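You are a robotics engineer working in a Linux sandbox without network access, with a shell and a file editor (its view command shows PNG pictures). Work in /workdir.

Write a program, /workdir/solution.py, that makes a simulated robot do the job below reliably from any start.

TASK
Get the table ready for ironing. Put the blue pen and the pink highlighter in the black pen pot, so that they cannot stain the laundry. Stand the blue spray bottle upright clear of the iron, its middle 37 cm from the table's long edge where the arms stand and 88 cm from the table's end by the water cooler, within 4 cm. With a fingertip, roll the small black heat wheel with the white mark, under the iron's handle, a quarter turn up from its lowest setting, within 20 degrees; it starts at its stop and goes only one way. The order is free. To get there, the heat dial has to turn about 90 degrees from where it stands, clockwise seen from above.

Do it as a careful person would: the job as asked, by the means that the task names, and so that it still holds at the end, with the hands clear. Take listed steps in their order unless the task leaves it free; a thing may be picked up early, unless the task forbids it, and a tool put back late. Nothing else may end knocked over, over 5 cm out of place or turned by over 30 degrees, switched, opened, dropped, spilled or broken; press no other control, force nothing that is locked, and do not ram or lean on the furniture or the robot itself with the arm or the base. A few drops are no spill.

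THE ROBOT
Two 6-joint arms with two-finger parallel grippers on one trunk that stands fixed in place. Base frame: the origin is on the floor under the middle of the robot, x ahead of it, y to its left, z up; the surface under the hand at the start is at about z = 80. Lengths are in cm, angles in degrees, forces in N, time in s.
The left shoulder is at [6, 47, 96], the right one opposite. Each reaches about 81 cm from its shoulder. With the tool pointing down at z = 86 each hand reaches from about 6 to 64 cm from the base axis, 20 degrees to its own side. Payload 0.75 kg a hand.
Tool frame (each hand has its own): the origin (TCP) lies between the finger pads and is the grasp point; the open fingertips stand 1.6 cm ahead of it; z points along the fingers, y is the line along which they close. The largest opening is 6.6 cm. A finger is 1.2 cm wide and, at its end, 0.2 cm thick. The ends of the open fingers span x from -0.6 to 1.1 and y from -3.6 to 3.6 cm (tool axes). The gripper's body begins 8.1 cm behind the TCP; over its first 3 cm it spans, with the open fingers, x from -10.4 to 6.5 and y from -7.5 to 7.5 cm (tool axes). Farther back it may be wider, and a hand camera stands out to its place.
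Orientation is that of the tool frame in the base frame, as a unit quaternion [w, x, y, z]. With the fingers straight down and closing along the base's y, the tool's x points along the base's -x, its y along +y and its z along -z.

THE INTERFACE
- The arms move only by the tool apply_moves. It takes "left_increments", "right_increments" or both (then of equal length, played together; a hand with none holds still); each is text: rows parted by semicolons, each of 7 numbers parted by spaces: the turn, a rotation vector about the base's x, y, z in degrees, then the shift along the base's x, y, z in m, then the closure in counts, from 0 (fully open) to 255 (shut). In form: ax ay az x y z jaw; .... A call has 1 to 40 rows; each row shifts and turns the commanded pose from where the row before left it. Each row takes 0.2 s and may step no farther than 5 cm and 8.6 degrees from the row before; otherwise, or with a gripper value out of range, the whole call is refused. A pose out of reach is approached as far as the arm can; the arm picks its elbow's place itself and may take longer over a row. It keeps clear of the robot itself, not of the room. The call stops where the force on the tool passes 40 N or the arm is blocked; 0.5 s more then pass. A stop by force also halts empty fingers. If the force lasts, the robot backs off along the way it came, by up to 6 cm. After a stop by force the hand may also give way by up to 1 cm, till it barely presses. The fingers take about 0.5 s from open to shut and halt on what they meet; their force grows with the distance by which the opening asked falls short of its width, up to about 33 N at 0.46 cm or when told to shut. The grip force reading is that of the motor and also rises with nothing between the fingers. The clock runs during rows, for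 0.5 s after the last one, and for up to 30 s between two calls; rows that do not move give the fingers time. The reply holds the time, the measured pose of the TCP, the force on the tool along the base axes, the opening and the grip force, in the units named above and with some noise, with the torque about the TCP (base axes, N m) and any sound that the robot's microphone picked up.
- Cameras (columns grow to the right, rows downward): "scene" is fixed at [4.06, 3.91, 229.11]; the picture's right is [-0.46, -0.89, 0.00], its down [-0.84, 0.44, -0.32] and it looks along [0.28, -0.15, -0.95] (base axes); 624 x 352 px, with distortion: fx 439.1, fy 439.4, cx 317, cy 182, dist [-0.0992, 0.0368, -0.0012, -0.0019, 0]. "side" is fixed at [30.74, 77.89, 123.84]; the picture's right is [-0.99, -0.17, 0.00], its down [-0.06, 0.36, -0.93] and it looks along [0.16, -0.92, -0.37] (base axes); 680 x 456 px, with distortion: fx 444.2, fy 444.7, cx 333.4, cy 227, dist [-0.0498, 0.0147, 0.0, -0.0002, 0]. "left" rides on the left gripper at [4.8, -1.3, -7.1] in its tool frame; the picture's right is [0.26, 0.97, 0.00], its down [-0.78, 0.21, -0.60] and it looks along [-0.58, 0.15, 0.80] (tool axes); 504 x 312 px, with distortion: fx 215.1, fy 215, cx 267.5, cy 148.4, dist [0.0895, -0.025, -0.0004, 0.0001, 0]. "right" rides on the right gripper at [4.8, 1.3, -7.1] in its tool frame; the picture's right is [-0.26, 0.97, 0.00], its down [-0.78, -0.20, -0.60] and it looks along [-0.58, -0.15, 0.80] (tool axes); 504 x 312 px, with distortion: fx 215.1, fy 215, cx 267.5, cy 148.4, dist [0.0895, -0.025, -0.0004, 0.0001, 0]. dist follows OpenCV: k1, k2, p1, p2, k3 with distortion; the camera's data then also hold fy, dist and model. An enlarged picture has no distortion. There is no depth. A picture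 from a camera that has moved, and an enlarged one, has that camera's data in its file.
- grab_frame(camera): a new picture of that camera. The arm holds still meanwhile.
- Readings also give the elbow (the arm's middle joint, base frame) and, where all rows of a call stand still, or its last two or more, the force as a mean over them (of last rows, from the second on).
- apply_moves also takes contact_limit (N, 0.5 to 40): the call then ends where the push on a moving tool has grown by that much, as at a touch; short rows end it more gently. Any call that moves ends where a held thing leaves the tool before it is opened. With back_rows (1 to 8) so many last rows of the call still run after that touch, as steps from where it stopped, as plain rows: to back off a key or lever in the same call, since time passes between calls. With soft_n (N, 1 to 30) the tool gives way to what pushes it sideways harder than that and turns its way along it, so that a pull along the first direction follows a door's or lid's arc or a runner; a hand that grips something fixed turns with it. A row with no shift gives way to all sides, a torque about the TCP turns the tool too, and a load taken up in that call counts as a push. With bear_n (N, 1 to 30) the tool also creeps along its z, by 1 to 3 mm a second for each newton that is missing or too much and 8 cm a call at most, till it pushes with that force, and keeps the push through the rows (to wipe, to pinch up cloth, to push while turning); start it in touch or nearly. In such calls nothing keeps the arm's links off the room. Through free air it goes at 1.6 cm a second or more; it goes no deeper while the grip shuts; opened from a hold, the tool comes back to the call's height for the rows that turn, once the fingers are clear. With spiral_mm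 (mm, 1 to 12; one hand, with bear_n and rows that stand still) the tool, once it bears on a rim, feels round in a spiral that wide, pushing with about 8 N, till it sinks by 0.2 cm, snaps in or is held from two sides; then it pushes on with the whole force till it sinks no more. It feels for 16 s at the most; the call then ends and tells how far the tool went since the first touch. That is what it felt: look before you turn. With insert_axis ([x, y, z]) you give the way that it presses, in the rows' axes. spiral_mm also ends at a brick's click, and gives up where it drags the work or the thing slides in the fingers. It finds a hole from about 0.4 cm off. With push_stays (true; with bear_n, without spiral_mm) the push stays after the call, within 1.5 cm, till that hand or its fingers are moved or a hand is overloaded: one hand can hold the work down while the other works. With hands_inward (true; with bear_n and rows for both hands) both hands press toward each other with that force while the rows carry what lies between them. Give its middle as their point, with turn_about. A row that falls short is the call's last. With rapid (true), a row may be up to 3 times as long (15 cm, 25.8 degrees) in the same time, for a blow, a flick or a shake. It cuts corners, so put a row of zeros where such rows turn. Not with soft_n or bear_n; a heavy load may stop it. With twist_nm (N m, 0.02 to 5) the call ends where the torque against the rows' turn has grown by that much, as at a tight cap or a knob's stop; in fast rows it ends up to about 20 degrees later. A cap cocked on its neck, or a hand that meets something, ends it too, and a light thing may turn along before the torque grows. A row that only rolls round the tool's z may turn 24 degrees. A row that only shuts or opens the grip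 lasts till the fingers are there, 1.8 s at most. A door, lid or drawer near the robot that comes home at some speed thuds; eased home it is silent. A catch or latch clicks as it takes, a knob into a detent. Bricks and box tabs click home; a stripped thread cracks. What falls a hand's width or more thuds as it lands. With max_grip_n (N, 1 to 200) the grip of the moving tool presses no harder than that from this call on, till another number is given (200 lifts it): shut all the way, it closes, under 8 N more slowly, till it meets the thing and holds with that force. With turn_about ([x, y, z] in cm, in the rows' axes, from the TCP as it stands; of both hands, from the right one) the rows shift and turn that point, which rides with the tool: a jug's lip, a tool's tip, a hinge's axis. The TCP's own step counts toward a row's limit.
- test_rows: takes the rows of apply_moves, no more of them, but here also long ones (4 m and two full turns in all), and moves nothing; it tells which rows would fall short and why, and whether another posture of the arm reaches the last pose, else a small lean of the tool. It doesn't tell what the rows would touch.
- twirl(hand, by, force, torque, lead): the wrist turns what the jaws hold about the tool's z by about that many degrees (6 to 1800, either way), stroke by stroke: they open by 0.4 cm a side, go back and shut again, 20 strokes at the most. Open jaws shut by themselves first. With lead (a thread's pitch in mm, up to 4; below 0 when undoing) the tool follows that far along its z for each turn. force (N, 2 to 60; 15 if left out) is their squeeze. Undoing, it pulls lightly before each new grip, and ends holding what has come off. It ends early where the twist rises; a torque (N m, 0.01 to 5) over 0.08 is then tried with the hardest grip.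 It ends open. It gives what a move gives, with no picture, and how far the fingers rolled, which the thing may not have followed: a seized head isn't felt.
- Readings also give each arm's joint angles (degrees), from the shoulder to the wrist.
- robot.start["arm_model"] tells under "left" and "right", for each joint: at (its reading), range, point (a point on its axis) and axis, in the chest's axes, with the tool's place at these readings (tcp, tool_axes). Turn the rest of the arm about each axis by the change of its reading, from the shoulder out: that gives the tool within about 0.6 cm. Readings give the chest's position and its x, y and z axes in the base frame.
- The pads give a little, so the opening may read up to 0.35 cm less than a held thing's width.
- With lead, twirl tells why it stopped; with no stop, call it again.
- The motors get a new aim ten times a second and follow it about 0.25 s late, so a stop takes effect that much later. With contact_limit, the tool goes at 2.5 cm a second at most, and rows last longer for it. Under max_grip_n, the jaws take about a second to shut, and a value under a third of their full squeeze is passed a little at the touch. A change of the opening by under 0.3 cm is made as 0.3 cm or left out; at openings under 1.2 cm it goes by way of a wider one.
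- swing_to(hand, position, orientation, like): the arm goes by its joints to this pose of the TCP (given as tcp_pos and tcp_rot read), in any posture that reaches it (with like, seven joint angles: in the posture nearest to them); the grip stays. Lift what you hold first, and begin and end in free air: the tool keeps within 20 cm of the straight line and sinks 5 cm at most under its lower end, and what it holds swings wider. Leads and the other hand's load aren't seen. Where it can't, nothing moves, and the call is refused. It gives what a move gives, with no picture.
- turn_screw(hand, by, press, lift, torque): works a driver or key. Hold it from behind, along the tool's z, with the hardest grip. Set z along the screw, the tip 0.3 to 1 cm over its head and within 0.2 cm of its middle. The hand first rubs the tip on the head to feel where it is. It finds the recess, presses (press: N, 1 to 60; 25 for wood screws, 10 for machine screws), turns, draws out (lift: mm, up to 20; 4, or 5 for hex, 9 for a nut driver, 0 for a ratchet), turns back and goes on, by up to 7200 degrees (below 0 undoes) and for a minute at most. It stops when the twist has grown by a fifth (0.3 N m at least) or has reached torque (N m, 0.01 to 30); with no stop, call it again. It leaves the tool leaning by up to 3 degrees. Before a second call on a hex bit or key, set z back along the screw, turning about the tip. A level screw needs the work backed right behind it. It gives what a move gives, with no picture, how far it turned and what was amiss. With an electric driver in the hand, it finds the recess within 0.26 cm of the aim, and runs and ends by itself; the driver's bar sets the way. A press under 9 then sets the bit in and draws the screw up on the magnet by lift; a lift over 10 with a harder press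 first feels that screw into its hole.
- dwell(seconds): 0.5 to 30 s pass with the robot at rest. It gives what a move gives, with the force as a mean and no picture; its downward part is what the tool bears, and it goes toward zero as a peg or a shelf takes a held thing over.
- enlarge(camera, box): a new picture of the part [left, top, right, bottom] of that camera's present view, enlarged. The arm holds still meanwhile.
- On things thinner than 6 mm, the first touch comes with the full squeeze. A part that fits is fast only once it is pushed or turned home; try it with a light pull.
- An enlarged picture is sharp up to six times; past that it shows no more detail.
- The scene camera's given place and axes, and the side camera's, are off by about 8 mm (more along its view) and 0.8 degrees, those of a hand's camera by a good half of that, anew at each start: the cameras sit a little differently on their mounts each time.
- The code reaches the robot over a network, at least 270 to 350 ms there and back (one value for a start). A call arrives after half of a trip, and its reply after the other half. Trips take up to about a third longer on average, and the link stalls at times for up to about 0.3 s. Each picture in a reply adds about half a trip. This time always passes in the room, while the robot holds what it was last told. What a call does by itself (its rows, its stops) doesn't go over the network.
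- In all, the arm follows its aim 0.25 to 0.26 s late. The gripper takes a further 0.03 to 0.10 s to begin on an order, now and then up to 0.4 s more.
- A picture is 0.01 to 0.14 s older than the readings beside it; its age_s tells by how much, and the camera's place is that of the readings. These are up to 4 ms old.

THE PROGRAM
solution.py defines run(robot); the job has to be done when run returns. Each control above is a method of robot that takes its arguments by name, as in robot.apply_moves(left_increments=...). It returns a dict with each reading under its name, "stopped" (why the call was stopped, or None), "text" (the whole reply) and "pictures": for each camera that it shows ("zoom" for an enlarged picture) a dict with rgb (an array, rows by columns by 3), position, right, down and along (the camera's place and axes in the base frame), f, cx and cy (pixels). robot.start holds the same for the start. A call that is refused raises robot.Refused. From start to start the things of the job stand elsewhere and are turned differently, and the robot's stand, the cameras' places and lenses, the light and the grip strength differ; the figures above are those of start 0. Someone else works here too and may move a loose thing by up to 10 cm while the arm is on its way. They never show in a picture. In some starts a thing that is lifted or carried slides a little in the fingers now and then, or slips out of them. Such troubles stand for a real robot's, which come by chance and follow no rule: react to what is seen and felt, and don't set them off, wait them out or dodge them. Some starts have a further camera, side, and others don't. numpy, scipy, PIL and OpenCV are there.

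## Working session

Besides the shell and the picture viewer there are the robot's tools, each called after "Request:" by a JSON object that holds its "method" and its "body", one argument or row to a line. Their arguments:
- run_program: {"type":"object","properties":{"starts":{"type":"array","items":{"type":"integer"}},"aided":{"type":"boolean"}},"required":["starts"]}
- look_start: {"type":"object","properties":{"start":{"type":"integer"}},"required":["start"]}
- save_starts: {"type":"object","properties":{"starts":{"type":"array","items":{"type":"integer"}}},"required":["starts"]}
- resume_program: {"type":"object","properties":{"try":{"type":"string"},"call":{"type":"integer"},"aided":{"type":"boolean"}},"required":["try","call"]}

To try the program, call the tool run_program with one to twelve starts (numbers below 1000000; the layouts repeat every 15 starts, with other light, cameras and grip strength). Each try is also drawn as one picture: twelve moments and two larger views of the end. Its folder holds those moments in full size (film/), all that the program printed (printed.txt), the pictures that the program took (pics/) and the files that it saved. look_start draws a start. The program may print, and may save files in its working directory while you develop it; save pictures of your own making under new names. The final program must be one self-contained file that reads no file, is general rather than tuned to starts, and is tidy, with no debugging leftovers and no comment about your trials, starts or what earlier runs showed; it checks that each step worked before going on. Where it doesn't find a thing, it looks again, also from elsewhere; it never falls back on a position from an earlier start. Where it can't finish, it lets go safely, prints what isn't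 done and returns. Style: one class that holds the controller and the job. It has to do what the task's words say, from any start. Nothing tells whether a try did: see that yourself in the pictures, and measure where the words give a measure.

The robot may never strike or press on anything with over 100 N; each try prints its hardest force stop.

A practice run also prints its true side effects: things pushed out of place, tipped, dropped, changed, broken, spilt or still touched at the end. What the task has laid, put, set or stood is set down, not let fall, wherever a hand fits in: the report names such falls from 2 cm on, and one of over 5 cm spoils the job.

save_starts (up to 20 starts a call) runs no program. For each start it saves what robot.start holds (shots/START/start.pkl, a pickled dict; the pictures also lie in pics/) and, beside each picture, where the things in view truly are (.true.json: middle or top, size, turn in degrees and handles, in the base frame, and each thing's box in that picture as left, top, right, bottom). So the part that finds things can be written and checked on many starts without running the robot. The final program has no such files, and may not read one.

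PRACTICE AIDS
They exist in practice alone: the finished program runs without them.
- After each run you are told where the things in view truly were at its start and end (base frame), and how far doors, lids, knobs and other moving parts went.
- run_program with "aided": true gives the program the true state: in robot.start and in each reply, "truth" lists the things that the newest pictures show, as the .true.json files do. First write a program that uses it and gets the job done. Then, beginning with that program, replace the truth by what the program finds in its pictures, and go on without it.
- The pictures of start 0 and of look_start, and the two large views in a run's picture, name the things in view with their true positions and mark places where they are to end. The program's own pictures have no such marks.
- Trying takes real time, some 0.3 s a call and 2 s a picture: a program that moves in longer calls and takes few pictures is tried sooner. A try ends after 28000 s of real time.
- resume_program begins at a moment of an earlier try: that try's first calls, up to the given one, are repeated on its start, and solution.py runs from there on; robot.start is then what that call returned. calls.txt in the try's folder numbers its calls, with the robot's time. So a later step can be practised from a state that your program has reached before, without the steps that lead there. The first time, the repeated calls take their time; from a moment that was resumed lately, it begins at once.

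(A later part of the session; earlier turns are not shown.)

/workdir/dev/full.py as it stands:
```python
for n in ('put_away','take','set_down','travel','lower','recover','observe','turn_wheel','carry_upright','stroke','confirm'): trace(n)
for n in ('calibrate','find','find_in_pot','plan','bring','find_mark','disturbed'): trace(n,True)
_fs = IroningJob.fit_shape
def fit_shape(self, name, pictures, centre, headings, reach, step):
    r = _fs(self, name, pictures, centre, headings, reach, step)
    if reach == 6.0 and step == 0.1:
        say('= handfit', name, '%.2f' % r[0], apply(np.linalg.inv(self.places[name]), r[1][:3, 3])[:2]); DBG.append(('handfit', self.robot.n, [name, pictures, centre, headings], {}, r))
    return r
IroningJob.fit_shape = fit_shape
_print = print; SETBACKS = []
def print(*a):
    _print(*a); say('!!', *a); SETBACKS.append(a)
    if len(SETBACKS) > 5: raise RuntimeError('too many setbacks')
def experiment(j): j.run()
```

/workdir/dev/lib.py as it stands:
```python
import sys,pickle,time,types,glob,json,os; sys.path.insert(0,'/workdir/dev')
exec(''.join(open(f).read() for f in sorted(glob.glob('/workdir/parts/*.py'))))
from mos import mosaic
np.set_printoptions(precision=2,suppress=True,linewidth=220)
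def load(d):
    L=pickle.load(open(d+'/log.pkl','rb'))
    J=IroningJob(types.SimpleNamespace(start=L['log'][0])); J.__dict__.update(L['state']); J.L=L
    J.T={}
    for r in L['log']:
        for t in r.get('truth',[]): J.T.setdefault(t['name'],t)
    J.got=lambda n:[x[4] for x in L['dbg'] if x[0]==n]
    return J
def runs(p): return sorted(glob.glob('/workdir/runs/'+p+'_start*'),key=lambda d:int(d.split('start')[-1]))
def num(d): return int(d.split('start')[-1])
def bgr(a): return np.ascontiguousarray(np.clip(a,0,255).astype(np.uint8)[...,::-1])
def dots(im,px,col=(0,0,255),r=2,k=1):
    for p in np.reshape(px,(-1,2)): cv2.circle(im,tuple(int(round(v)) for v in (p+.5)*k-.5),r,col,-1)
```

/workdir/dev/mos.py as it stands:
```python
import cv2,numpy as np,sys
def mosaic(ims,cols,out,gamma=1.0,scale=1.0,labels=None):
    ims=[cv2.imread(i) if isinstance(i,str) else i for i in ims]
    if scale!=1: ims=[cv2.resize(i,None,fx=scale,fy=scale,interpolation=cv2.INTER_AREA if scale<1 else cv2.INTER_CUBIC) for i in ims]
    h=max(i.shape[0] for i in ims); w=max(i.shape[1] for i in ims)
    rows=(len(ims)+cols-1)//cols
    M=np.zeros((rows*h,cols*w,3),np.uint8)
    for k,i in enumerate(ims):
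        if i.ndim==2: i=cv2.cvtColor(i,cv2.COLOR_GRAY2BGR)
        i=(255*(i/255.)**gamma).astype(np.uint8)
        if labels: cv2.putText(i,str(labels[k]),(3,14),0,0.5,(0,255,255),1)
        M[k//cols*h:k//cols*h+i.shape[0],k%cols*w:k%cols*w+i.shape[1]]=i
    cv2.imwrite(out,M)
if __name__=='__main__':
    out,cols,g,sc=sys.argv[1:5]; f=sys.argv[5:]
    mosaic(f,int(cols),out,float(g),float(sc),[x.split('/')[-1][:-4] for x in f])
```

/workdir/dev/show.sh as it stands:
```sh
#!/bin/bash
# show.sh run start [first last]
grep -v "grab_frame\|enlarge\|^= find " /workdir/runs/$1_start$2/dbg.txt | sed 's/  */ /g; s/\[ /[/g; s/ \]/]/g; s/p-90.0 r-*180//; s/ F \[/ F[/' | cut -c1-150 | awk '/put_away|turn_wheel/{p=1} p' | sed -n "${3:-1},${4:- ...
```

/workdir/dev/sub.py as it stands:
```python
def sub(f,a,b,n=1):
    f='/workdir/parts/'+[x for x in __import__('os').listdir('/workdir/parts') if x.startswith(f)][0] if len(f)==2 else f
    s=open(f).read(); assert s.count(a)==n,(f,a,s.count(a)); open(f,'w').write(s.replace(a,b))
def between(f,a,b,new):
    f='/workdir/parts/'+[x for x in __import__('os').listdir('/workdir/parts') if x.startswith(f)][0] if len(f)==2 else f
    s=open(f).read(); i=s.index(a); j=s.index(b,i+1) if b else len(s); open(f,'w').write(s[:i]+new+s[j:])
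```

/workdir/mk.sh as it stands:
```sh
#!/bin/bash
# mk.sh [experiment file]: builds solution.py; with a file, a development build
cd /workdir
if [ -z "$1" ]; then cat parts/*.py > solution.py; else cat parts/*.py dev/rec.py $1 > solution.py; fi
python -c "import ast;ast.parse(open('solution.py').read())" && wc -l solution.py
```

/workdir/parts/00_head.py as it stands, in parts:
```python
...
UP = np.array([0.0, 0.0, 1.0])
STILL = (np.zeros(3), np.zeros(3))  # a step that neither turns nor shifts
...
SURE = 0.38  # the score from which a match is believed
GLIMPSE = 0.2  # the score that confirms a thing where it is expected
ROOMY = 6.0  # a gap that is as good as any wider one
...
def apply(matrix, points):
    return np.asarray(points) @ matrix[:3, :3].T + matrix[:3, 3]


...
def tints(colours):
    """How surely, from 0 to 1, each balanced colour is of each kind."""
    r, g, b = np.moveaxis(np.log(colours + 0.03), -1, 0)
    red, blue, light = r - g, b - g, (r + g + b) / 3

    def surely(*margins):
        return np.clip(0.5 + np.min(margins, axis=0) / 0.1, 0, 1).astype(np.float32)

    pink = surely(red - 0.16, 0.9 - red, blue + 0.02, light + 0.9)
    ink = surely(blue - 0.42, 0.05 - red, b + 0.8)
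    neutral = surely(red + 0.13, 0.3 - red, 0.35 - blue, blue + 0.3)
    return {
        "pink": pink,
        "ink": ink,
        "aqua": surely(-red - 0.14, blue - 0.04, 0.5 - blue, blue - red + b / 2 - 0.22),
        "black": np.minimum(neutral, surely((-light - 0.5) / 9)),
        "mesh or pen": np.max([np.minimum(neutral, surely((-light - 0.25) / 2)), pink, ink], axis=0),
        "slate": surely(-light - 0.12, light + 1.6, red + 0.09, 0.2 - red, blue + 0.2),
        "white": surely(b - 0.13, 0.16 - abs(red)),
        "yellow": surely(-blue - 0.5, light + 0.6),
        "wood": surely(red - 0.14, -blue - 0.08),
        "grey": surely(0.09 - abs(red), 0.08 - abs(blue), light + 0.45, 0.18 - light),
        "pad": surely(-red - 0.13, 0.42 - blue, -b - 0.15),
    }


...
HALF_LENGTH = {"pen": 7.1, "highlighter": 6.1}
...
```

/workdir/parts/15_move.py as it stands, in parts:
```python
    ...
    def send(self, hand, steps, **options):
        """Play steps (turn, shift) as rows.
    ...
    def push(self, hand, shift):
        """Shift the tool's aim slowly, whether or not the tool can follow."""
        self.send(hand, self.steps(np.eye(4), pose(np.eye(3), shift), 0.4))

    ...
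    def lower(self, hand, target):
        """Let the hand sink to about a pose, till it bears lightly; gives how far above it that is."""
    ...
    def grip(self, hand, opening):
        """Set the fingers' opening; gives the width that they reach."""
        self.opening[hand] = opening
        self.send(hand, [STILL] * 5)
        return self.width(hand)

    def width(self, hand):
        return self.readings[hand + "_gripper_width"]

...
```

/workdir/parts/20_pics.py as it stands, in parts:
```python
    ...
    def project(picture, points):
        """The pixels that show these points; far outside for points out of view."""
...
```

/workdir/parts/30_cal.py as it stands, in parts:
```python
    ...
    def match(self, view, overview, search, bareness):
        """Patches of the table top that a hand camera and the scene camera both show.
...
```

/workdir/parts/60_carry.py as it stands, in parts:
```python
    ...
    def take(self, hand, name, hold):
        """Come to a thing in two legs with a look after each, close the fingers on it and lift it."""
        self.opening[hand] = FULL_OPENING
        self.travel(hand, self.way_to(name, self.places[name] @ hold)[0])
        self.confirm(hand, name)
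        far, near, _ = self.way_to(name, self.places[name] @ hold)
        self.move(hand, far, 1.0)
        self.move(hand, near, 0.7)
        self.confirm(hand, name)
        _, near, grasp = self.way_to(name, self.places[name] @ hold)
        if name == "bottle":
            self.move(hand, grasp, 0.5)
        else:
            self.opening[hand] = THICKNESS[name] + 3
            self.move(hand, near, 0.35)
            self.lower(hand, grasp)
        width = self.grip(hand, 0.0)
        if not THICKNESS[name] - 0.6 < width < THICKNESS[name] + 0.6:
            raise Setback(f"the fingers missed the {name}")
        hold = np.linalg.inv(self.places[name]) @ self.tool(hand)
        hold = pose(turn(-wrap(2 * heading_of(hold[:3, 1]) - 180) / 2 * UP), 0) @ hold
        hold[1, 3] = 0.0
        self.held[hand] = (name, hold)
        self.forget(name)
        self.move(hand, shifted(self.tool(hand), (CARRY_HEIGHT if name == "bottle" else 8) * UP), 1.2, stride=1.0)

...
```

```bash
cd /workdir; dev/show.sh 020 3 1 500 | grep -n -B22 -A8 "Setback" | cut -c1-170; echo ======; dev/show.sh 020 2 1 500 | grep -n -B12 -A6 "Setback" | cut -c1-170; grep -h handfit runs/020_*/dbg.txt | tr '\n' ';'
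```

```text
124-> observe 
125-> travel left <28.11 62.50 112.00 h35 p90.0 r0> 
126- #146 t331 l rows25 <28.89 62.46 113.48 h37 p89.0 r-0> F[2 0 -8] w 3.17 0 q [-35 -15 92 4 103 0] 
127-= find_in_pot highlighter [pic:scene, pic:scene, pic:scene, pic:scene, pic:scene ..7] -> [6.75, <46.66 14.90 85.63 h-164 p-32.3 r180>] 0.1s
128-> put_away pen 
129-= plan pen -> [left, <4.82 -0.00 1.62 h180 p70.0 r180>, False] 0.3s
130-> take left pen <4.82 -0.00 1.62 h180 p70.0 r180> 
131-> travel left <47.92 34.88 90.62 h-83 p70.0 r180> 
132- #154 t342 l rows14 <47.66 35.12 91.90 h-81 p72.4 r-178> F[1 1 5] w 6.56 0 q [8 15 99 23 62 95] 
133-> confirm left pen 
134-= disturbed [48.55 30.1 80.] None -> False 1.8s
135-= handfit pen 0.30 [-0.44 -0.25]
136- #158 t347 l rows1 <47.94 34.44 90.62 h-83 p70.3 r180> F[4 -1 6] w 6.56 0 q [7 17 100 26 60 92] 
137- #159 t348 l rows4 <47.96 34.74 84.67 h-84 p69.2 r179> F[4 -1 7] w 6.56 0 q [6 23 103 30 52 86] 
138-> confirm left pen 
139-= disturbed [48.79 30.13 80.] None -> False 1.8s
140-= handfit pen 0.27 [-0.31 -0.06]
141- #163 t353 l rows1 <47.94 35.07 84.39 h-84 p70.2 r178> F[-10 2 3] w 4.07 0 q [6 23 104 29 52 87] 
142- #164 t354 l rows1 <48.03 35.07 84.42 h-83 p70.2 r179> F[-14 2 1] w 4.07 0 q [6 23 104 29 52 87] 
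143-> lower left <48.22 34.92 81.62 h-83 p70.0 r180> 
144- #165 t358 l rows15 <48.58 34.92 81.65 h-80 p69.5 r-177> F[3 2 16] w 4.11 2 q [6 27 104 31 47 83] 
145- #166 t359 l rows5 <48.17 34.73 81.65 h-83 p69.4 r-180> F[1 -2 0] w 0.79 33 q [7 27 104 31 48 83] STOP nd): the force on the tool passed its limit at 
146:!! Setback: the left arm was stopped in row 1 (left hand): the force on the tool passed its limit at 52 N (the readings are from after the stop); the 
147-> recover 
148- #167 t361 l rows5 <48.18 34.76 81.65 h-82 p69.4 r-179> F[4 0 0] w 2.22 0 q [6 27 104 31 48 83] 
149- #168 t364 l rows8 <47.84 34.98 87.20 h-87 p70.2 r176> F[-2 1 -10] w 2.22 0 q [6 21 101 27 57 90] 
150-> observe 
151-> travel left <28.11 62.50 112.00 h35 p90.0 r0> 
152- #169 t368 l rows16 <29.21 62.38 112.92 h-107 p85.6 r-142> F[1 -1 -10] w 2.22 0 q [-36 -12 90 6 106 -3] 
153-= find_in_pot highlighter [pic:scene, pic:scene, pic:scene, pic:scene, pic:scene ..7] -> [6.71, <46.66 14.90 85.63 h-164 p-32.3 r180>] 0.1s
154-> put_away pen 
======
88-= disturbed [48.4 34.35 80.] None -> False 1.6s
89-= handfit pen 0.30 [-0.4 0.06]
90- #123 t272 l rows4 <47.48 38.73 84.58 h-82 p69.8 r179> F[3 -1 6] w 6.6 0 q [2 22 106 26 52 86] 
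91-> confirm left pen 
92-= disturbed [48.34 34.34 80.] None -> False 1.7s
93-= handfit pen 0.27 [-0.4 0.06]
94- #127 t278 l rows1 <47.44 39.01 84.36 h-82 p69.7 r179> F[4 -1 5] w 4.0 0 q [1 22 106 27 52 86] 
95-> lower left <47.52 39.09 81.62 h-81 p70.0 r180> 
96- #128 t282 l rows15 <47.57 39.14 81.57 h-81 p69.8 r-180> F[1 2 14] w 4.08 2 q [1 25 107 28 47 83] 
97- #129 t284 l rows5 <47.51 39.14 81.56 h-81 p69.7 r-180> F[-3 2 16] w 0.81 29 q [1 25 107 28 48 83] 
98- #130 t287 l rows9 <46.94 39.24 87.15 h-87 p70.2 r173> F[0 0 0] w 0.0 19 q [1 19 104 24 58 90] STOP nd): the held thing left the tool; the commanded p
99- ~ in hand pen [47.4 35.2 80.5] off [-0.3 0.75 -5.54] tool [-2.61 -0.05 4.96] yaw 99.0 tilt 0.0 exp 1
100:!! Setback: the pen slipped out of the fingers
101-> recover 
102- #131 t289 l rows5 <46.93 39.25 87.15 h-87 p70.2 r173> F[0 0 1] w 1.51 0 q [1 19 104 24 58 90] 
103- #132 t291 l rows8 <46.83 39.24 92.87 h-92 p70.4 r168> F[0 -1 -9] w 1.51 0 q [1 15 98 22 69 95] 
104-> observe 
105-> travel left <28.13 62.49 112.00 h35 p90.0 r0> 
106- #133 t295 l rows11 <29.02 62.50 112.85 h-96 p86.2 r-131> F[1 1 -7] w 1.51 0 q [-36 -13 91 4 105 1] 
= handfit highlighter 0.50 [ 0.4  -0.01];= handfit highlighter 0.37 [ 0.6  -0.02];= handfit highlighter 0.74 [-0.16 -0.25];= handfit highlighter 0.51 [-0.39  0.13];= handfit pen 0.61 [-0.3   0.29];= handfit pen 0.54 [-0.27 -0.07];= handfit highlighter 0.75 [0.36 0.02];= handfit highlighter 0.56 [ 0.28 -0.04];= handfit pen 0.42 [ 0.54 -0.28];= handfit pen 0.34 [ 1.01 -0.12];= handfit highlighter 0.78 [ 0.44 -0.1 ];= handfit highlighter 0.54 [0.39 0.09];= handfit pen 0.30 [-0.4   0.06];= handfit pen 0.27 [-0.4   0.06];= handfit pen 0.28 [-0.3   0.05];= handfit pen 0.27 [-0.41 -0.04];= handfit highlighter 0.64 [0.42 0.16];= handfit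 highlighter 0.52 [0.61 0.04];= handfit highlighter 0.53 [0.18 0.13];= handfit highlighter 0.37 [0.3  0.05];= handfit pen 0.30 [-0.44 -0.25];= handfit pen 0.27 [-0.31 -0.06];= handfit pen 0.30 [-0.32 -0.16];= handfit pen 0.26 [-0.31 -0.06];
```

View /workdir/runs/020_start3/film.png

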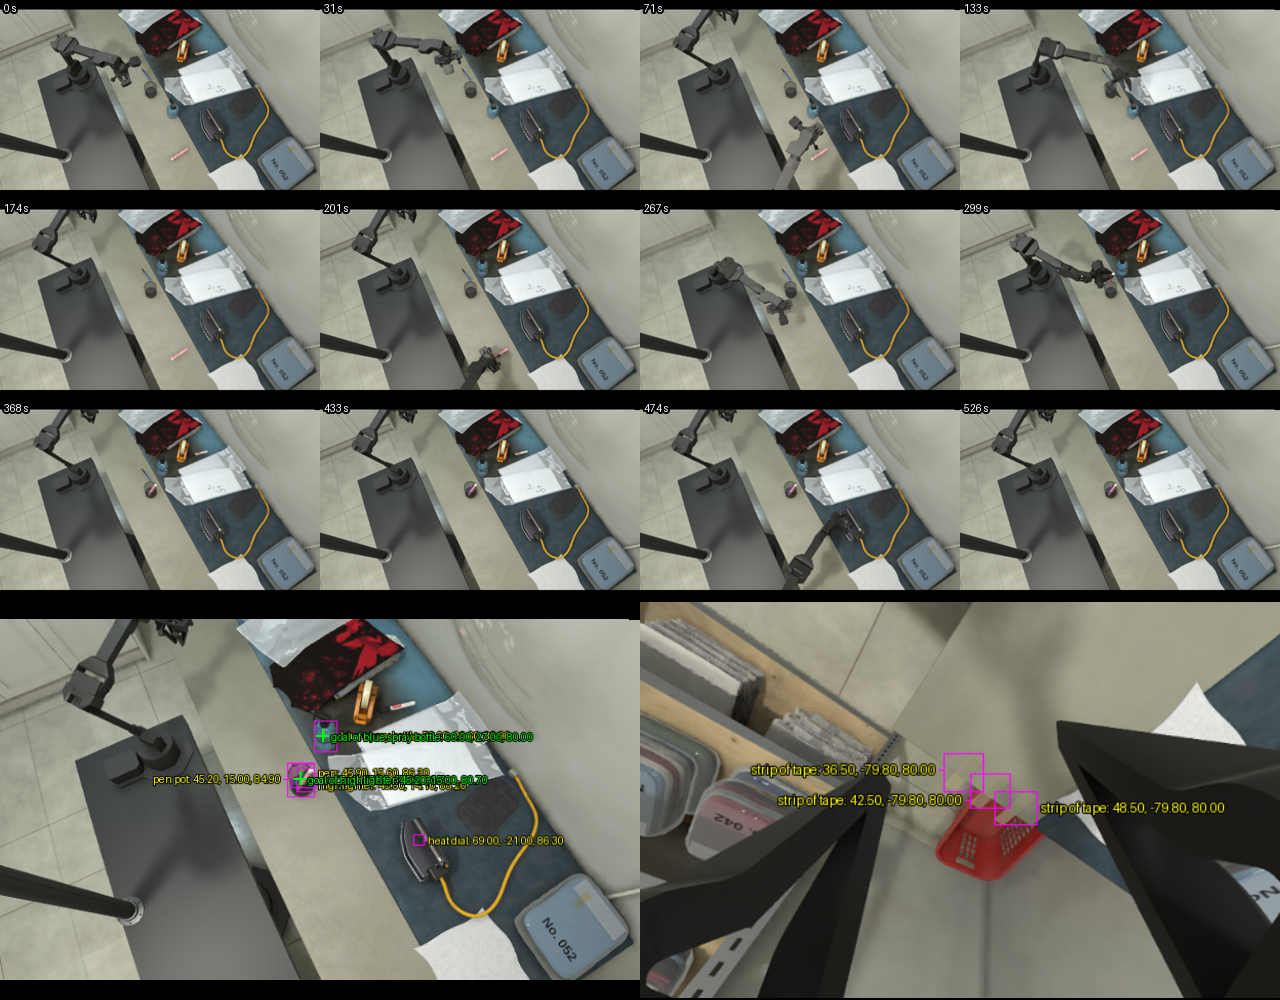

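```bash
cd /workdir && cat > dev/v4.py <<'E'
exec(open('/workdir/dev/lib.py').read())
ims=[]
for d in runs(sys.argv[1]):
    J=load(d)
    X=[x for x in J.L['dbg'] if x[0]=='handfit' and x[4][0]<float(sys.argv[2])]
    for x in X[-2:]:
        n=x[2][0]; p=x[2][1][0]; im=bgr(p['rgb']*p['gain']*170); im[~p['clear'],2]+=40; P=x[4][1]
        dots(im,J.project(p,apply(P,[[-HALF_LENGTH[n],0,.6],[HALF_LENGTH[n],0,.6]])),(0,255,0))
        k=tints(p['rgb']*p['gain']); m=bgr(np.stack([k['pink'],k['black']*.5,k['ink']],-1)*255)
        ims+=[cv2.resize(a,None,fx=.7,fy=.7) for a in (im,m)]
        c=(p['rgb']*p['gain']).reshape(-1,3); r,g,b=np.log(c+.03).T; s=(b-g>.25)&(r-g<0)&(b>-1.2)
        print(d[-11:],n,'%.2f'%x[4][0],p['gain']*170,s.sum(),[np.percentile(v[s],[10,50,90]) for v in (r-g,b-g,b)] if s.any() else '')
mosaic(ims,4,'v/a.png')
E
python dev/v4.py 020 0.45
```

```text
/020_start0 highlighter 0.37 [1.04 1.05 1.16] 7 [array([-0.24, -0.18, -0.18]), array([0.25, 0.26, 0.26]), array([-1.17, -1.15, -0.98])]
/020_start1 pen 0.42 [1.08 1.08 1.16] 1464 [array([-0.36, -0.26, -0.13]), array([0.31, 0.47, 0.56]), array([-0.37,  0.01,  0.26])]
/020_start1 pen 0.34 [0.98 0.98 1.06] 2748 [array([-0.38, -0.31, -0.14]), array([0.33, 0.51, 0.57]), array([-0.47, -0.02,  0.22])]
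/020_start2 pen 0.28 [1.06 1.03 1.1 ] 736 [array([-0.33, -0.2 , -0.11]), array([0.3 , 0.42, 0.54]), array([-0.38,  0.01,  0.3 ])]
/020_start2 pen 0.27 [0.98 0.96 1.03] 1269 [array([-0.37, -0.26, -0.11]), array([0.29, 0.47, 0.56]), array([-0.45,  0.04,  0.32])]
/020_start3 pen 0.30 [0.79 0.79 0.88] 714 [array([-0.34, -0.25, -0.13]), array([0.3 , 0.45, 0.54]), array([-0.35,  0.  ,  0.26])]
/020_start3 pen 0.26 [0.81 0.82 0.91] 1268 [array([-0.37, -0.28, -0.12]), array([0.3 , 0.49, 0.56]), array([-0.4 ,  0.  ,  0.22])]
```

View /workdir/v/a.png

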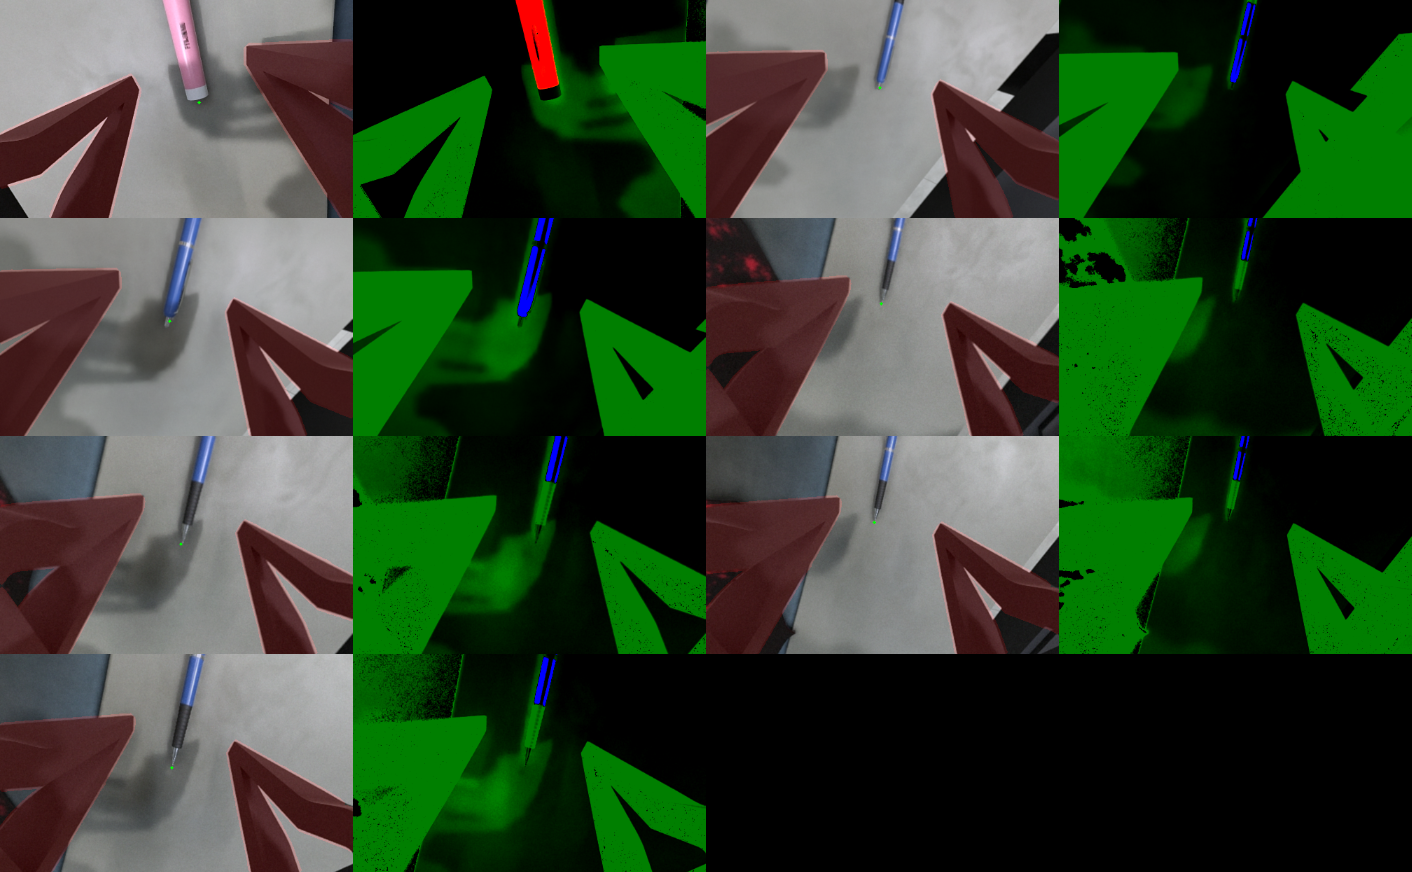

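```bash
cd /workdir && python - <<'E'
exec(open('/workdir/dev/sub.py').read())
sub('00','surely(blue - 0.42, 0.05 - red','surely(blue - 0.39, 0.05 - red')
sub('00','GLIMPSE = 0.2 ','GLIMPSE = 0.14 ')
sub('15','''        self.send(hand, [STILL] * 5)
        return self.width(hand)''','''        self.send(hand, [STILL] * 7, max_grip_n=30)
        return self.width(hand)''')
sub('60','''            self.lower(hand, grasp)
''','''            self.lower(hand, grasp)
            self.push(hand, 0.35 * UP)  # eases the fingertips' load without lifting them
''')
E
./mk.sh dev/full.py
```

```text
1342 solution.py
```

Request:
{"method": "run_program", "body": {
  "starts": [4,5,6,7,8,9,10,11,12,13,14],
  "aided": true
}}

```text
start 4: the program ran to its end; ended at 438 s after 220 calls; force stops 0; side effects: none; picture: runs/021_start4/film.png
truly, at the start (base frame, cm): heat dial middle [69.0, -21.0, 86.3], turned to 0.0 degrees (shut 0.0, open 210.0); pen middle [33.5, 23.2, 80.5], turned 124.0 degrees; pen pot middle [43.5, 7.8, 84.9], turned 118.0 degrees; highlighter middle [36.4, -15.0, 80.8], turned 23.0 degrees; blue spray bottle middle [51.0, -5.0, 86.9], turned -90.0 degrees; packing table top [84.0, 17.0, 80.0], turned -90.0 degrees; strip of tape middle [36.5, -79.8, 80.0], turned -90.0 degrees; trigger middle [51.0, -1.5, 94.3], turned to -0.0 degrees (shut 0.0, open 20.0); strip of tape middle [42.5, -79.8, 80.0], turned -90.0 degrees; spray head middle [51.0, -3.9, 89.5], turned -90.0 degrees; strip of tape middle [48.5, -79.8, 80.0], turned -90.0 degrees
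truly, at the end (base frame, cm): heat dial middle [69.0, -21.0, 86.3], turned to 94.9 degrees (shut 0.0, open 210.0); pen middle [42.6, 6.9, 86.5], turned -68.0 degrees; pen pot middle [43.5, 7.8, 84.9], turned 118.0 degrees; highlighter middle [44.1, 7.6, 85.9], turned -141.0 degrees; blue spray bottle middle [60.4, 27.5, 86.9], turned -49.0 degrees; packing table top [84.0, 17.0, 80.0], turned -90.0 degrees; strip of tape middle [36.5, -79.8, 80.0], turned -90.0 degrees; strip of tape middle [42.5, -79.8, 80.0], turned -90.0 degrees; strip of tape middle [48.5, -79.8, 80.0], turned -90.0 degrees
truly, parts that move: heat dial turns from 0 (shut) to 210 (open) degrees: 0 at the start, 0 to 94.9 on the way, 94.9 at the end; trigger turns from 0 (shut) to 20 (open) degrees: -0 at the start, -0 to -0 on the way, -0 at the end
The table is ready for ironing.

start 5: the program ran to its end; ended at 464 s after 240 calls; force stops 0; side effects: none; picture: runs/021_start5/film.png
truly, at the start (base frame, cm): heat dial middle [74.0, -26.0, 86.3], turned to 0.0 degrees (shut 0.0, open 210.0); pen middle [37.7, 16.8, 80.5], turned 22.0 degrees; pen pot middle [48.1, 4.1, 84.9], turned -78.0 degrees; highlighter middle [40.7, -25.3, 80.8], turned 51.0 degrees; blue spray bottle middle [56.0, -10.0, 86.9], turned -90.0 degrees; packing table top [89.0, 12.0, 80.0], turned -90.0 degrees; strip of tape middle [41.5, -84.8, 80.0], turned -90.0 degrees; strip of tape middle [47.5, -84.8, 80.0], turned -90.0 degrees; trigger middle [56.0, -6.5, 94.3], turned to -0.0 degrees (shut 0.0, open 20.0); spray head middle [56.0, -8.9, 89.5], turned -90.0 degrees; strip of tape middle [53.5, -84.8, 80.0], turned -90.0 degrees
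truly, at the end (base frame, cm): heat dial middle [74.0, -26.0, 86.3], turned to 97.8 degrees (shut 0.0, open 210.0); pen middle [48.4, 3.7, 86.2], turned 136.0 degrees; pen pot middle [48.1, 4.1, 84.9], turned -77.0 degrees; highlighter middle [49.5, 5.0, 86.4], turned 56.0 degrees; blue spray bottle middle [65.5, 21.9, 86.9], turned -24.0 degrees; packing table top [89.0, 12.0, 80.0], turned -90.0 degrees; strip of tape middle [41.5, -84.8, 80.0], turned -90.0 degrees; strip of tape middle [47.5, -84.8, 80.0], turned -90.0 degrees
truly, parts that move: heat dial turns from 0 (shut) to 210 (open) degrees: 0 at the start, 0 to 99.2 on the way, 97.8 at the end; trigger turns from 0 (shut) to 20 (open) degrees: -0 at the start, -0 to -0 on the way, -0 at the end
The table is ready for ironing.

start 6: the program ran to its end; ended at 412 s after 200 calls; force stops 0; side effects: none; picture: runs/021_start6/film.png
truly, at the start (base frame, cm): heat dial middle [74.0, -21.0, 86.3], turned to 0.0 degrees (shut 0.0, open 210.0); pen middle [42.1, 24.8, 80.5], turned -168.0 degrees; pen pot middle [42.8, 14.1, 84.9], turned 65.0 degrees; highlighter middle [41.6, -9.4, 80.8], turned 13.0 degrees; blue spray bottle middle [56.0, -5.0, 86.9], turned -90.0 degrees; packing table top [89.0, 17.0, 80.0], turned -90.0 degrees; strip of tape middle [41.5, -79.8, 80.0], turned -90.0 degrees; strip of tape middle [47.5, -79.8, 80.0], turned -90.0 degrees; trigger middle [56.0, -1.5, 94.3], turned to -0.0 degrees (shut 0.0, open 20.0); strip of tape middle [53.5, -79.8, 80.0], turned -90.0 degrees; spray head middle [56.0, -3.9, 89.5], turned -90.0 degrees
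truly, at the end (base frame, cm): heat dial middle [74.0, -21.0, 86.3], turned to 92.9 degrees (shut 0.0, open 210.0); pen middle [43.4, 16.3, 87.2], turned 30.0 degrees; pen pot middle [42.6, 14.1, 84.9], turned 67.0 degrees; highlighter middle [43.9, 15.1, 86.4], turned -147.0 degrees; blue spray bottle middle [65.6, 27.3, 86.9], turned -2.0 degrees; packing table top [89.0, 17.0, 80.0], turned -90.0 degrees; strip of tape middle [41.5, -79.8, 80.0], turned -90.0 degrees; strip of tape middle [47.5, -79.8, 80.0], turned -90.0 degrees
truly, parts that move: heat dial turns from 0 (shut) to 210 (open) degrees: 0 at the start, 0 to 92.9 on the way, 92.9 at the end; trigger turns from 0 (shut) to 20 (open) degrees: -0 at the start, -0 to -0 on the way, -0 at the end
Setback: the left hand does not get to its place
The table is ready for ironing.

start 7: the program ran to its end; ended at 632 s after 291 calls; force stops 0; side effects: none; picture: runs/021_start7/film.png
truly, at the start (base frame, cm): heat dial middle [69.0, -31.0, 86.3], turned to 0.0 degrees (shut 0.0, open 210.0); pen middle [37.8, 14.4, 80.5], turned -5.0 degrees; pen pot middle [44.2, -3.4, 84.9], turned -83.0 degrees; highlighter middle [53.3, -31.8, 80.8], turned 97.0 degrees; blue spray bottle middle [51.0, -15.0, 86.9], turned -90.0 degrees; packing table top [84.0, 7.0, 80.0], turned -90.0 degrees; trigger middle [51.0, -11.5, 94.3], turned to -0.0 degrees (shut 0.0, open 20.0); strip of tape middle [36.5, -89.8, 80.0], turned -90.0 degrees; spray head middle [51.0, -13.9, 89.5], turned -90.0 degrees; strip of tape middle [42.5, -89.8, 80.0], turned -90.0 degrees; strip of tape middle [48.5, -89.8, 80.0], turned -90.0 degrees
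truly, at the end (base frame, cm): heat dial middle [69.0, -31.0, 86.3], turned to 89.8 degrees (shut 0.0, open 210.0); pen middle [46.0, -1.8, 86.6], turned -37.0 degrees; pen pot middle [44.4, -2.9, 84.9], turned -85.0 degrees; highlighter middle [44.5, -3.1, 85.9], turned -28.0 degrees; blue spray bottle middle [60.6, 17.5, 86.9], turned -24.0 degrees; packing table top [84.0, 7.0, 80.0], turned -90.0 degrees; strip of tape middle [36.5, -89.8, 80.0], turned -90.0 degrees; strip of tape middle [42.5, -89.8, 80.0], turned -90.0 degrees
truly, parts that move: heat dial turns from 0 (shut) to 210 (open) degrees: 0 at the start, 0 to 89.8 on the way, 89.8 at the end; trigger turns from 0 (shut) to 20 (open) degrees: -0 at the start, -0 to -0 on the way, -0 at the end
The table is ready for ironing.

start 8: the program ran to its end; ended at 448 s after 224 calls; force stops 0; side effects: none; picture: runs/021_start8/film.png
truly, at the start (base frame, cm): heat dial middle [69.0, -21.0, 86.3], turned to 0.0 degrees (shut 0.0, open 210.0); pen middle [49.9, 32.4, 80.5], turned -43.0 degrees; pen pot middle [40.9, 12.8, 84.9], turned -137.0 degrees; highlighter middle [42.5, -32.4, 80.8], turned -176.0 degrees; blue spray bottle middle [51.0, -5.0, 86.9], turned -90.0 degrees; packing table top [84.0, 17.0, 80.0], turned -90.0 degrees; strip of tape middle [36.5, -79.8, 80.0], turned -90.0 degrees; strip of tape middle [42.5, -79.8, 80.0], turned -90.0 degrees; trigger middle [51.0, -1.5, 94.3], turned to -0.0 degrees (shut 0.0, open 20.0); spray head middle [51.0, -3.9, 89.5], turned -90.0 degrees; strip of tape middle [48.5, -79.8, 80.0], turned -90.0 degrees
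truly, at the end (base frame, cm): heat dial middle [69.0, -21.0, 86.3], turned to 100.8 degrees (shut 0.0, open 210.0); pen middle [41.0, 12.5, 86.3], turned 102.0 degrees; pen pot middle [40.0, 12.9, 84.9], turned -130.0 degrees; highlighter middle [39.7, 13.7, 86.0], turned 33.0 degrees; blue spray bottle middle [60.6, 27.1, 86.9], turned -51.0 degrees; packing table top [84.0, 17.0, 80.0], turned -90.0 degrees; strip of tape middle [36.5, -79.8, 80.0], turned -90.0 degrees; strip of tape middle [42.5, -79.8, 80.0], turned -90.0 degrees; strip of tape middle [48.5, -79.8, 80.0], turned -90.0 degrees
truly, parts that move: heat dial turns from 0 (shut) to 210 (open) degrees: 0 at the start, 0 to 100.8 on the way, 100.8 at the end; trigger turns from 0 (shut) to 20 (open) degrees: -0 at the start, -0 to -0 on the way, -0 at the end
The table is ready for ironing.

start 9: the program ran to its end; ended at 426 s after 217 calls; force stops 0; side effects: none; picture: runs/021_start9/film.png
truly, at the start (base frame, cm): heat dial middle [74.0, -21.0, 86.3], turned to 0.0 degrees (shut 0.0, open 210.0); pen middle [47.2, 36.9, 80.5], turned 42.0 degrees; pen pot middle [46.6, 2.4, 84.9], turned 5.0 degrees; highlighter middle [41.7, -26.9, 80.8], turned -30.0 degrees; blue spray bottle middle [56.0, -5.0, 86.9], turned -90.0 degrees; packing table top [89.0, 17.0, 80.0], turned -90.0 degrees; trigger middle [56.0, -1.5, 94.3], turned to -0.0 degrees (shut 0.0, open 20.0); spray head middle [56.0, -3.9, 89.5], turned -90.0 degrees; strip of tape middle [41.5, -79.8, 80.0], turned -90.0 degrees; strip of tape middle [47.5, -79.8, 80.0], turned -90.0 degrees; strip of tape middle [53.5, -79.8, 80.0], turned -90.0 degrees
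truly, at the end (base frame, cm): heat dial middle [74.0, -21.0, 86.3], turned to 102.9 degrees (shut 0.0, open 210.0); pen middle [46.2, 2.1, 86.3], turned 7.0 degrees; pen pot middle [46.6, 2.4, 84.9], turned 6.0 degrees; highlighter middle [47.0, 3.8, 86.4], turned 60.0 degrees; blue spray bottle middle [64.8, 27.1, 86.9], turned -3.0 degrees; packing table top [89.0, 17.0, 80.0], turned -90.0 degrees; strip of tape middle [41.5, -79.8, 80.0], turned -90.0 degrees; strip of tape middle [47.5, -79.8, 80.0], turned -90.0 degrees
truly, parts that move: heat dial turns from 0 (shut) to 210 (open) degrees: 0 at the start, 0 to 102.9 on the way, 102.9 at the end; trigger turns from 0 (shut) to 20 (open) degrees: -0 at the start, -0 to -0 on the way, -0 at the end
The table is ready for ironing.

start 10: the program ran to its end; ended at 481 s after 277 calls; force stops 0; side effects: none; picture: runs/021_start10/film.png
truly, at the start (base frame, cm): heat dial middle [69.0, -16.0, 86.3], turned to 0.0 degrees (shut 0.0, open 210.0); pen middle [41.4, 21.9, 80.5], turned -171.0 degrees; pen pot middle [40.6, 5.6, 84.9], turned 172.0 degrees; highlighter middle [41.1, -22.3, 80.8], turned 35.0 degrees; blue spray bottle middle [51.0, 0.0, 86.9], turned -90.0 degrees; packing table top [84.0, 22.0, 80.0], turned -90.0 degrees; strip of tape middle [36.5, -74.8, 80.0], turned -90.0 degrees; trigger middle [51.0, 3.5, 94.3], turned to -0.0 degrees (shut 0.0, open 20.0); strip of tape middle [42.5, -74.8, 80.0], turned -90.0 degrees; spray head middle [51.0, 1.1, 89.5], turned -90.0 degrees; strip of tape middle [48.5, -74.8, 80.0], turned -90.0 degrees
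truly, at the end (base frame, cm): heat dial middle [69.0, -16.0, 86.3], turned to 94.5 degrees (shut 0.0, open 210.0); pen middle [40.4, 4.8, 86.4], turned -52.0 degrees; pen pot middle [40.6, 5.6, 84.9], turned 172.0 degrees; highlighter middle [41.7, 6.5, 86.4], turned 47.0 degrees; blue spray bottle middle [61.0, 32.4, 86.9], turned -14.0 degrees; packing table top [84.0, 22.0, 80.0], turned -90.0 degrees; strip of tape middle [36.5, -74.8, 80.0], turned -90.0 degrees; strip of tape middle [42.5, -74.8, 80.0], turned -90.0 degrees; strip of tape middle [48.5, -74.8, 80.0], turned -90.0 degrees
truly, parts that move: heat dial turns from 0 (shut) to 210 (open) degrees: 0 at the start, 0 to 94.5 on the way, 94.5 at the end; trigger turns from 0 (shut) to 20 (open) degrees: -0 at the start, -0 to -0 on the way, -0 at the end
The table is ready for ironing.

start 11: the program ran to its end; ended at 426 s after 214 calls; force stops 0; side effects: none; picture: runs/021_start11/film.png
truly, at the start (base frame, cm): heat dial middle [69.0, -26.0, 86.3], turned to 0.0 degrees (shut 0.0, open 210.0); pen middle [44.6, 19.0, 80.5], turned -6.0 degrees; pen pot middle [48.6, 9.2, 84.9], turned 148.0 degrees; highlighter middle [34.0, -20.4, 80.8], turned 111.0 degrees; blue spray bottle middle [51.0, -10.0, 86.9], turned -90.0 degrees; packing table top [84.0, 12.0, 80.0], turned -90.0 degrees; trigger middle [51.0, -6.5, 94.3], turned to -0.0 degrees (shut 0.0, open 20.0); spray head middle [51.0, -8.9, 89.5], turned -90.0 degrees; strip of tape middle [36.5, -84.8, 80.0], turned -90.0 degrees; strip of tape middle [42.5, -84.8, 80.0], turned -90.0 degrees; strip of tape middle [48.5, -84.8, 80.0], turned -90.0 degrees
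truly, at the end (base frame, cm): heat dial middle [69.0, -26.0, 86.3], turned to 97.4 degrees (shut 0.0, open 210.0); pen middle [46.4, 8.4, 87.2], turned 63.0 degrees; pen pot middle [48.7, 9.0, 84.9], turned 146.0 degrees; highlighter middle [47.9, 7.5, 86.4], turned -133.0 degrees; blue spray bottle middle [61.8, 21.5, 86.9], turned -47.0 degrees; packing table top [84.0, 12.0, 80.0], turned -90.0 degrees; strip of tape middle [36.5, -84.8, 80.0], turned -90.0 degrees; strip of tape middle [42.5, -84.8, 80.0], turned -90.0 degrees; strip of tape middle [48.5, -84.8, 80.0], turned -90.0 degrees
truly, parts that move: heat dial turns from 0 (shut) to 210 (open) degrees: 0 at the start, 0 to 97.4 on the way, 97.4 at the end; trigger turns from 0 (shut) to 20 (open) degrees: -0 at the start, -0 to -0 on the way, -0 at the end
The table is ready for ironing.

start 12: the program ran to its end; ended at 490 s after 255 calls; force stops 0; side effects: none; picture: runs/021_start12/film.png
truly, at the start (base frame, cm): heat dial middle [69.0, -16.0, 86.3], turned to 0.0 degrees (shut 0.0, open 210.0); pen middle [43.8, 39.8, 80.5], turned -98.0 degrees; pen pot middle [43.7, 17.8, 84.9], turned -73.0 degrees; highlighter middle [35.6, -17.6, 80.8], turned 159.0 degrees; blue spray bottle middle [51.0, 0.0, 86.9], turned -90.0 degrees; packing table top [84.0, 22.0, 80.0], turned -90.0 degrees; strip of tape middle [36.5, -74.8, 80.0], turned -90.0 degrees; strip of tape middle [42.5, -74.8, 80.0], turned -90.0 degrees; trigger middle [51.0, 3.5, 94.3], turned to -0.0 degrees (shut 0.0, open 20.0); spray head middle [51.0, 1.1, 89.5], turned -90.0 degrees; strip of tape middle [48.5, -74.8, 80.0], turned -90.0 degrees; creased handkerchief middle [65.8, -56.3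, 80.1], its own corners [[51.8, -43.6, 80.1], [52.8, -68.4, 80.2], [78.2, -68.1, 80.1], [77.3, -43.2, 80.1]], 100% lying open
truly, at the end (base frame, cm): heat dial middle [69.0, -16.0, 86.3], turned to 103.0 degrees (shut 0.0, open 210.0); pen middle [43.0, 16.6, 86.3], turned 123.0 degrees; pen pot middle [43.7, 17.8, 84.9], turned -73.0 degrees; highlighter middle [45.4, 18.5, 86.5], turned -144.0 degrees; blue spray bottle middle [60.7, 32.0, 86.9], turned -14.0 degrees; packing table top [84.0, 22.0, 80.0], turned -90.0 degrees; strip of tape middle [36.5, -74.8, 80.0], turned -90.0 degrees; strip of tape middle [42.5, -74.8, 80.0], turned -90.0 degrees; strip of tape middle [48.5, -74.8, 80.0], turned -90.0 degrees
truly, parts that move: heat dial turns from 0 (shut) to 210 (open) degrees: 0 at the start, 0 to 103 on the way, 103 at the end; trigger turns from 0 (shut) to 20 (open) degrees: -0 at the start, -0 to -0 on the way, -0 at the end
The table is ready for ironing.

start 13: the program ran to its end; ended at 518 s after 276 calls; force stops 0; side effects: none; picture: runs/021_start13/film.png
truly, at the start (base frame, cm): heat dial middle [74.0, -21.0, 86.3], turned to 0.0 degrees (shut 0.0, open 210.0); pen middle [49.8, 29.6, 80.5], turned 44.0 degrees; pen pot middle [45.0, 10.2, 84.9], turned -14.0 degrees; highlighter middle [46.6, -14.7, 80.8], turned -153.0 degrees; blue spray bottle middle [56.0, -5.0, 86.9], turned -90.0 degrees; packing table top [89.0, 17.0, 80.0], turned -90.0 degrees; strip of tape middle [41.5, -79.8, 80.0], turned -90.0 degrees; strip of tape middle [47.5, -79.8, 80.0], turned -90.0 degrees; strip of tape middle [53.5, -79.8, 80.0], turned -90.0 degrees; trigger middle [56.0, -1.5, 94.3], turned to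 -0.0 degrees (shut 0.0, open 20.0); spray head middle [56.0, -3.9, 89.5], turned -90.0 degrees
truly, at the end (base frame, cm): heat dial middle [74.0, -21.0, 86.3], turned to 89.0 degrees (shut 0.0, open 210.0); pen middle [44.9, 9.3, 86.3], turned 25.0 degrees; pen pot middle [45.0, 10.2, 84.9], turned -14.0 degrees; highlighter middle [45.5, 11.5, 86.3], turned 70.0 degrees; blue spray bottle middle [65.4, 26.3, 86.9], turned -1.0 degrees; packing table top [89.0, 17.0, 80.0], turned -90.0 degrees; strip of tape middle [41.5, -79.8, 80.0], turned -90.0 degrees; strip of tape middle [47.5, -79.8, 80.0], turned -90.0 degrees
truly, parts that move: heat dial turns from 0 (shut) to 210 (open) degrees: 0 at the start, 0 to 89 on the way, 89 at the end; trigger turns from 0 (shut) to 20 (open) degrees: -0 at the start, -0 to -0 on the way, -0 at the end
Setback: the bottle slipped out of the fingers
Setback: something has been moved
The table is ready for ironing.

start 14: the program ran to its end; ended at 443 s after 233 calls; force stops 0; side effects: none; picture: runs/021_start14/film.png
truly, at the start (base frame, cm): heat dial middle [69.0, -21.0, 86.3], turned to 0.0 degrees (shut 0.0, open 210.0); pen middle [49.6, 26.9, 80.5], turned 89.0 degrees; pen pot middle [46.2, 12.7, 84.9], turned 161.0 degrees; highlighter middle [34.7, -25.6, 80.8], turned -42.0 degrees; blue spray bottle middle [51.0, -5.0, 86.9], turned -90.0 degrees; packing table top [84.0, 17.0, 80.0], turned -90.0 degrees; strip of tape middle [36.5, -79.8, 80.0], turned -90.0 degrees; strip of tape middle [42.5, -79.8, 80.0], turned -90.0 degrees; trigger middle [51.0, -1.5, 94.3], turned to -0.0 degrees (shut 0.0, open 20.0); spray head middle [51.0, -3.9, 89.5], turned -90.0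 degrees; strip of tape middle [48.5, -79.8, 80.0], turned -90.0 degrees
truly, at the end (base frame, cm): heat dial middle [69.0, -21.0, 86.3], turned to 102.2 degrees (shut 0.0, open 210.0); pen middle [46.3, 12.7, 86.3], turned -52.0 degrees; pen pot middle [45.8, 13.1, 84.9], turned 164.0 degrees; highlighter middle [47.5, 13.2, 86.4], turned -7.0 degrees; blue spray bottle middle [59.7, 27.4, 86.9], turned -50.0 degrees; packing table top [84.0, 17.0, 80.0], turned -90.0 degrees; strip of tape middle [36.5, -79.8, 80.0], turned -90.0 degrees; strip of tape middle [42.5, -79.8, 80.0], turned -90.0 degrees; strip of tape middle [48.5, -79.8, 80.0], turned -90.0 degrees
truly, parts that move: heat dial turns from 0 (shut) to 210 (open) degrees: 0 at the start, 0 to 102.2 on the way, 102.2 at the end; trigger turns from 0 (shut) to 20 (open) degrees: -0 at the start, -0 to -0 on the way, -0 at the end
Setback: the pen is no longer where it was seen
The table is ready for ironing.
```

```bash
cd /workdir && cat > dev/an.py <<'E'
# events of some runs
import re,sys,glob,numpy as np
def num(f): return int(f.split('start')[-1].split('/')[0])
for f in sorted(glob.glob('/workdir/runs/%s_start*/dbg.txt'%sys.argv[1]),key=num):
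    L=open(f).read().split('\n'); out=[]; ph=''; n=0; wheel=[]; w=0; offs={}; tilt={}; trig=0
    for l in L:
        if l.startswith('>') and not l.startswith('> travel'): ph=' '.join(l.split()[1:4])[:22]
        m=re.match(r'\s*#(\d+)',l)
        if m: n=int(m[1])
        if l.startswith('!! Setback') or l.startswith('!! Not'): out.append('#%d %s'%(n,l[3:70]))
        if 'STOP' in l and 'held thing' not in l: out.append('#%d STOP'%n)
        if l.startswith('= plan') and 'True' in l: out.append('HO:'+l.split()[2][:3])
        if l.startswith('> stroke'): wheel.append([float(l.split()[-2]),w,w])
        m=re.match(r'\s*\* moved (\w+) \[(.*)\] -> \[(.*)\]',l)
        if m:
            a,b=(np.array(x.split(),float) for x in m.groups()[1:]); d=np.hypot(*(a-b)[:2])
            if m[1]=='wheel':
                w=b[5]
                if wheel: wheel[-1][2]=w
                if d>.2: out.append('#%d iron %.1f'%(n,d))
            elif m[1] in('pot','bottle') and (d>.2 or abs(b[4])>3) or d>1 and a[2]<82: out.append('#%d %s %.1f%s (%s)'%(n,m[1],d,' tilt%.0f'%b[4] if abs(b[4])>3 else '',ph))
        m=re.match(r'\s*~ in hand (\w+) .*off \[(.*?)\].*tilt (\S+) exp (\S+)',l)
        if m:
            o=np.linalg.norm(np.array(m[2].split(),float)); offs[m[1][:3]]=max(offs.get(m[1][:3],0),o)
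    print(num(f),'| off',' '.join('%s%.1f'%x for x in offs.items()),'| wheel',' '.join('%.0f>%.0f'%(a,c-b) for a,b,c in wheel),'|','; '.join(out))
E
python dev/an.py 020; python dev/an.py 021
```

```text
0 | off bot0.5 hig1.5 pen1.2 | wheel 46>44 44>47 | HO:hig
1 | off bot0.3 hig0.5 pen1.5 | wheel 46>50 39>39 | HO:bot
2 | off bot0.4 hig0.3 pen5.6 | wheel 46>48 39>46 | #130 Setback: the pen slipped out of the fingers
3 | off bot0.9 hig1.2 pen1.3 | wheel 46>56 34>41 | #73 bottle 0.3 (lower left <60.30); HO:hig; #166 STOP; #166 Setback: the left arm was stopped in row 1 (left hand): the force o
4 | off bot0.7 hig0.6 pen0.8 | wheel 46>52 38>42 | #65 bottle 0.2 (confirm left bottle)
5 | off bot0.7 hig0.3 pen0.7 | wheel 46>45 46>54 | HO:bot; #75 bottle 0.4 (lower right <39.37); #93 bottle 0.3 (confirm left bottle)
6 | off bot1.0 hig0.3 pen0.7 | wheel 46>42 46>49 | #59 bottle 0.4 (confirm left bottle); #68 bottle 0.3 (lower left <64.87); #73 Setback: the left hand does not get to its place
7 | off bot0.7 hig1.3 pen4.5 | wheel 46>47 42>42 | HO:bot; #184 pot 3.1 tilt32 (lower left <43.57); #185 pot 0.4 tilt36 (lower left <43.57); #186 pot 0.9 tilt27 (lower left <43.57); #190 pot 0.4 tilt25 (lower left <43.57); #191 pot 2.8 (lower left <43.57); #218 pot 0.3 (lower left <46.87); #219 pot 0.4 (lower left <46.87)
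8 | off pen0.6 bot0.6 hig0.9 | wheel 46>57 31>44 | #106 bottle 0.2 (confirm left bottle); #149 pot 0.8 (lower right <39.50)
9 | off bot0.6 hig0.5 pen0.7 | wheel 46>54 35>48 | 
10 | off bot0.5 hig0.6 pen0.6 | wheel 46>20 46>27 41>28 13>6 8>11 | 
11 | off bot2.3 hig0.8 pen0.9 | wheel 46>48 40>48 | #62 bottle 0.5 (confirm left bottle); #74 bottle 0.4 (lower left <59.80)
12 | off bot0.3 hig0.6 pen0.3 | wheel 46>51 36>52 | #73 bottle 0.3 (lower left <59.99); HO:hig
13 | off bot4.8 hig0.3 pen0.5 | wheel 46>25 46>29 36>35 | #65 bottle 0.2 (confirm left bottle); #67 Setback: the bottle slipped out of the fingers; #114 highlighter 5.5 tilt91 (confirm right highligh); #116 Setback: something has been moved
14 | off bot0.4 hig0.3 pen1.3 | wheel 46>53 35>49 | #125 pen 5.1 tilt4 (confirm left pen); #126 pen 1.6 tilt54 (confirm left pen); #128 Setback: the pen is no longer where it was seen
```

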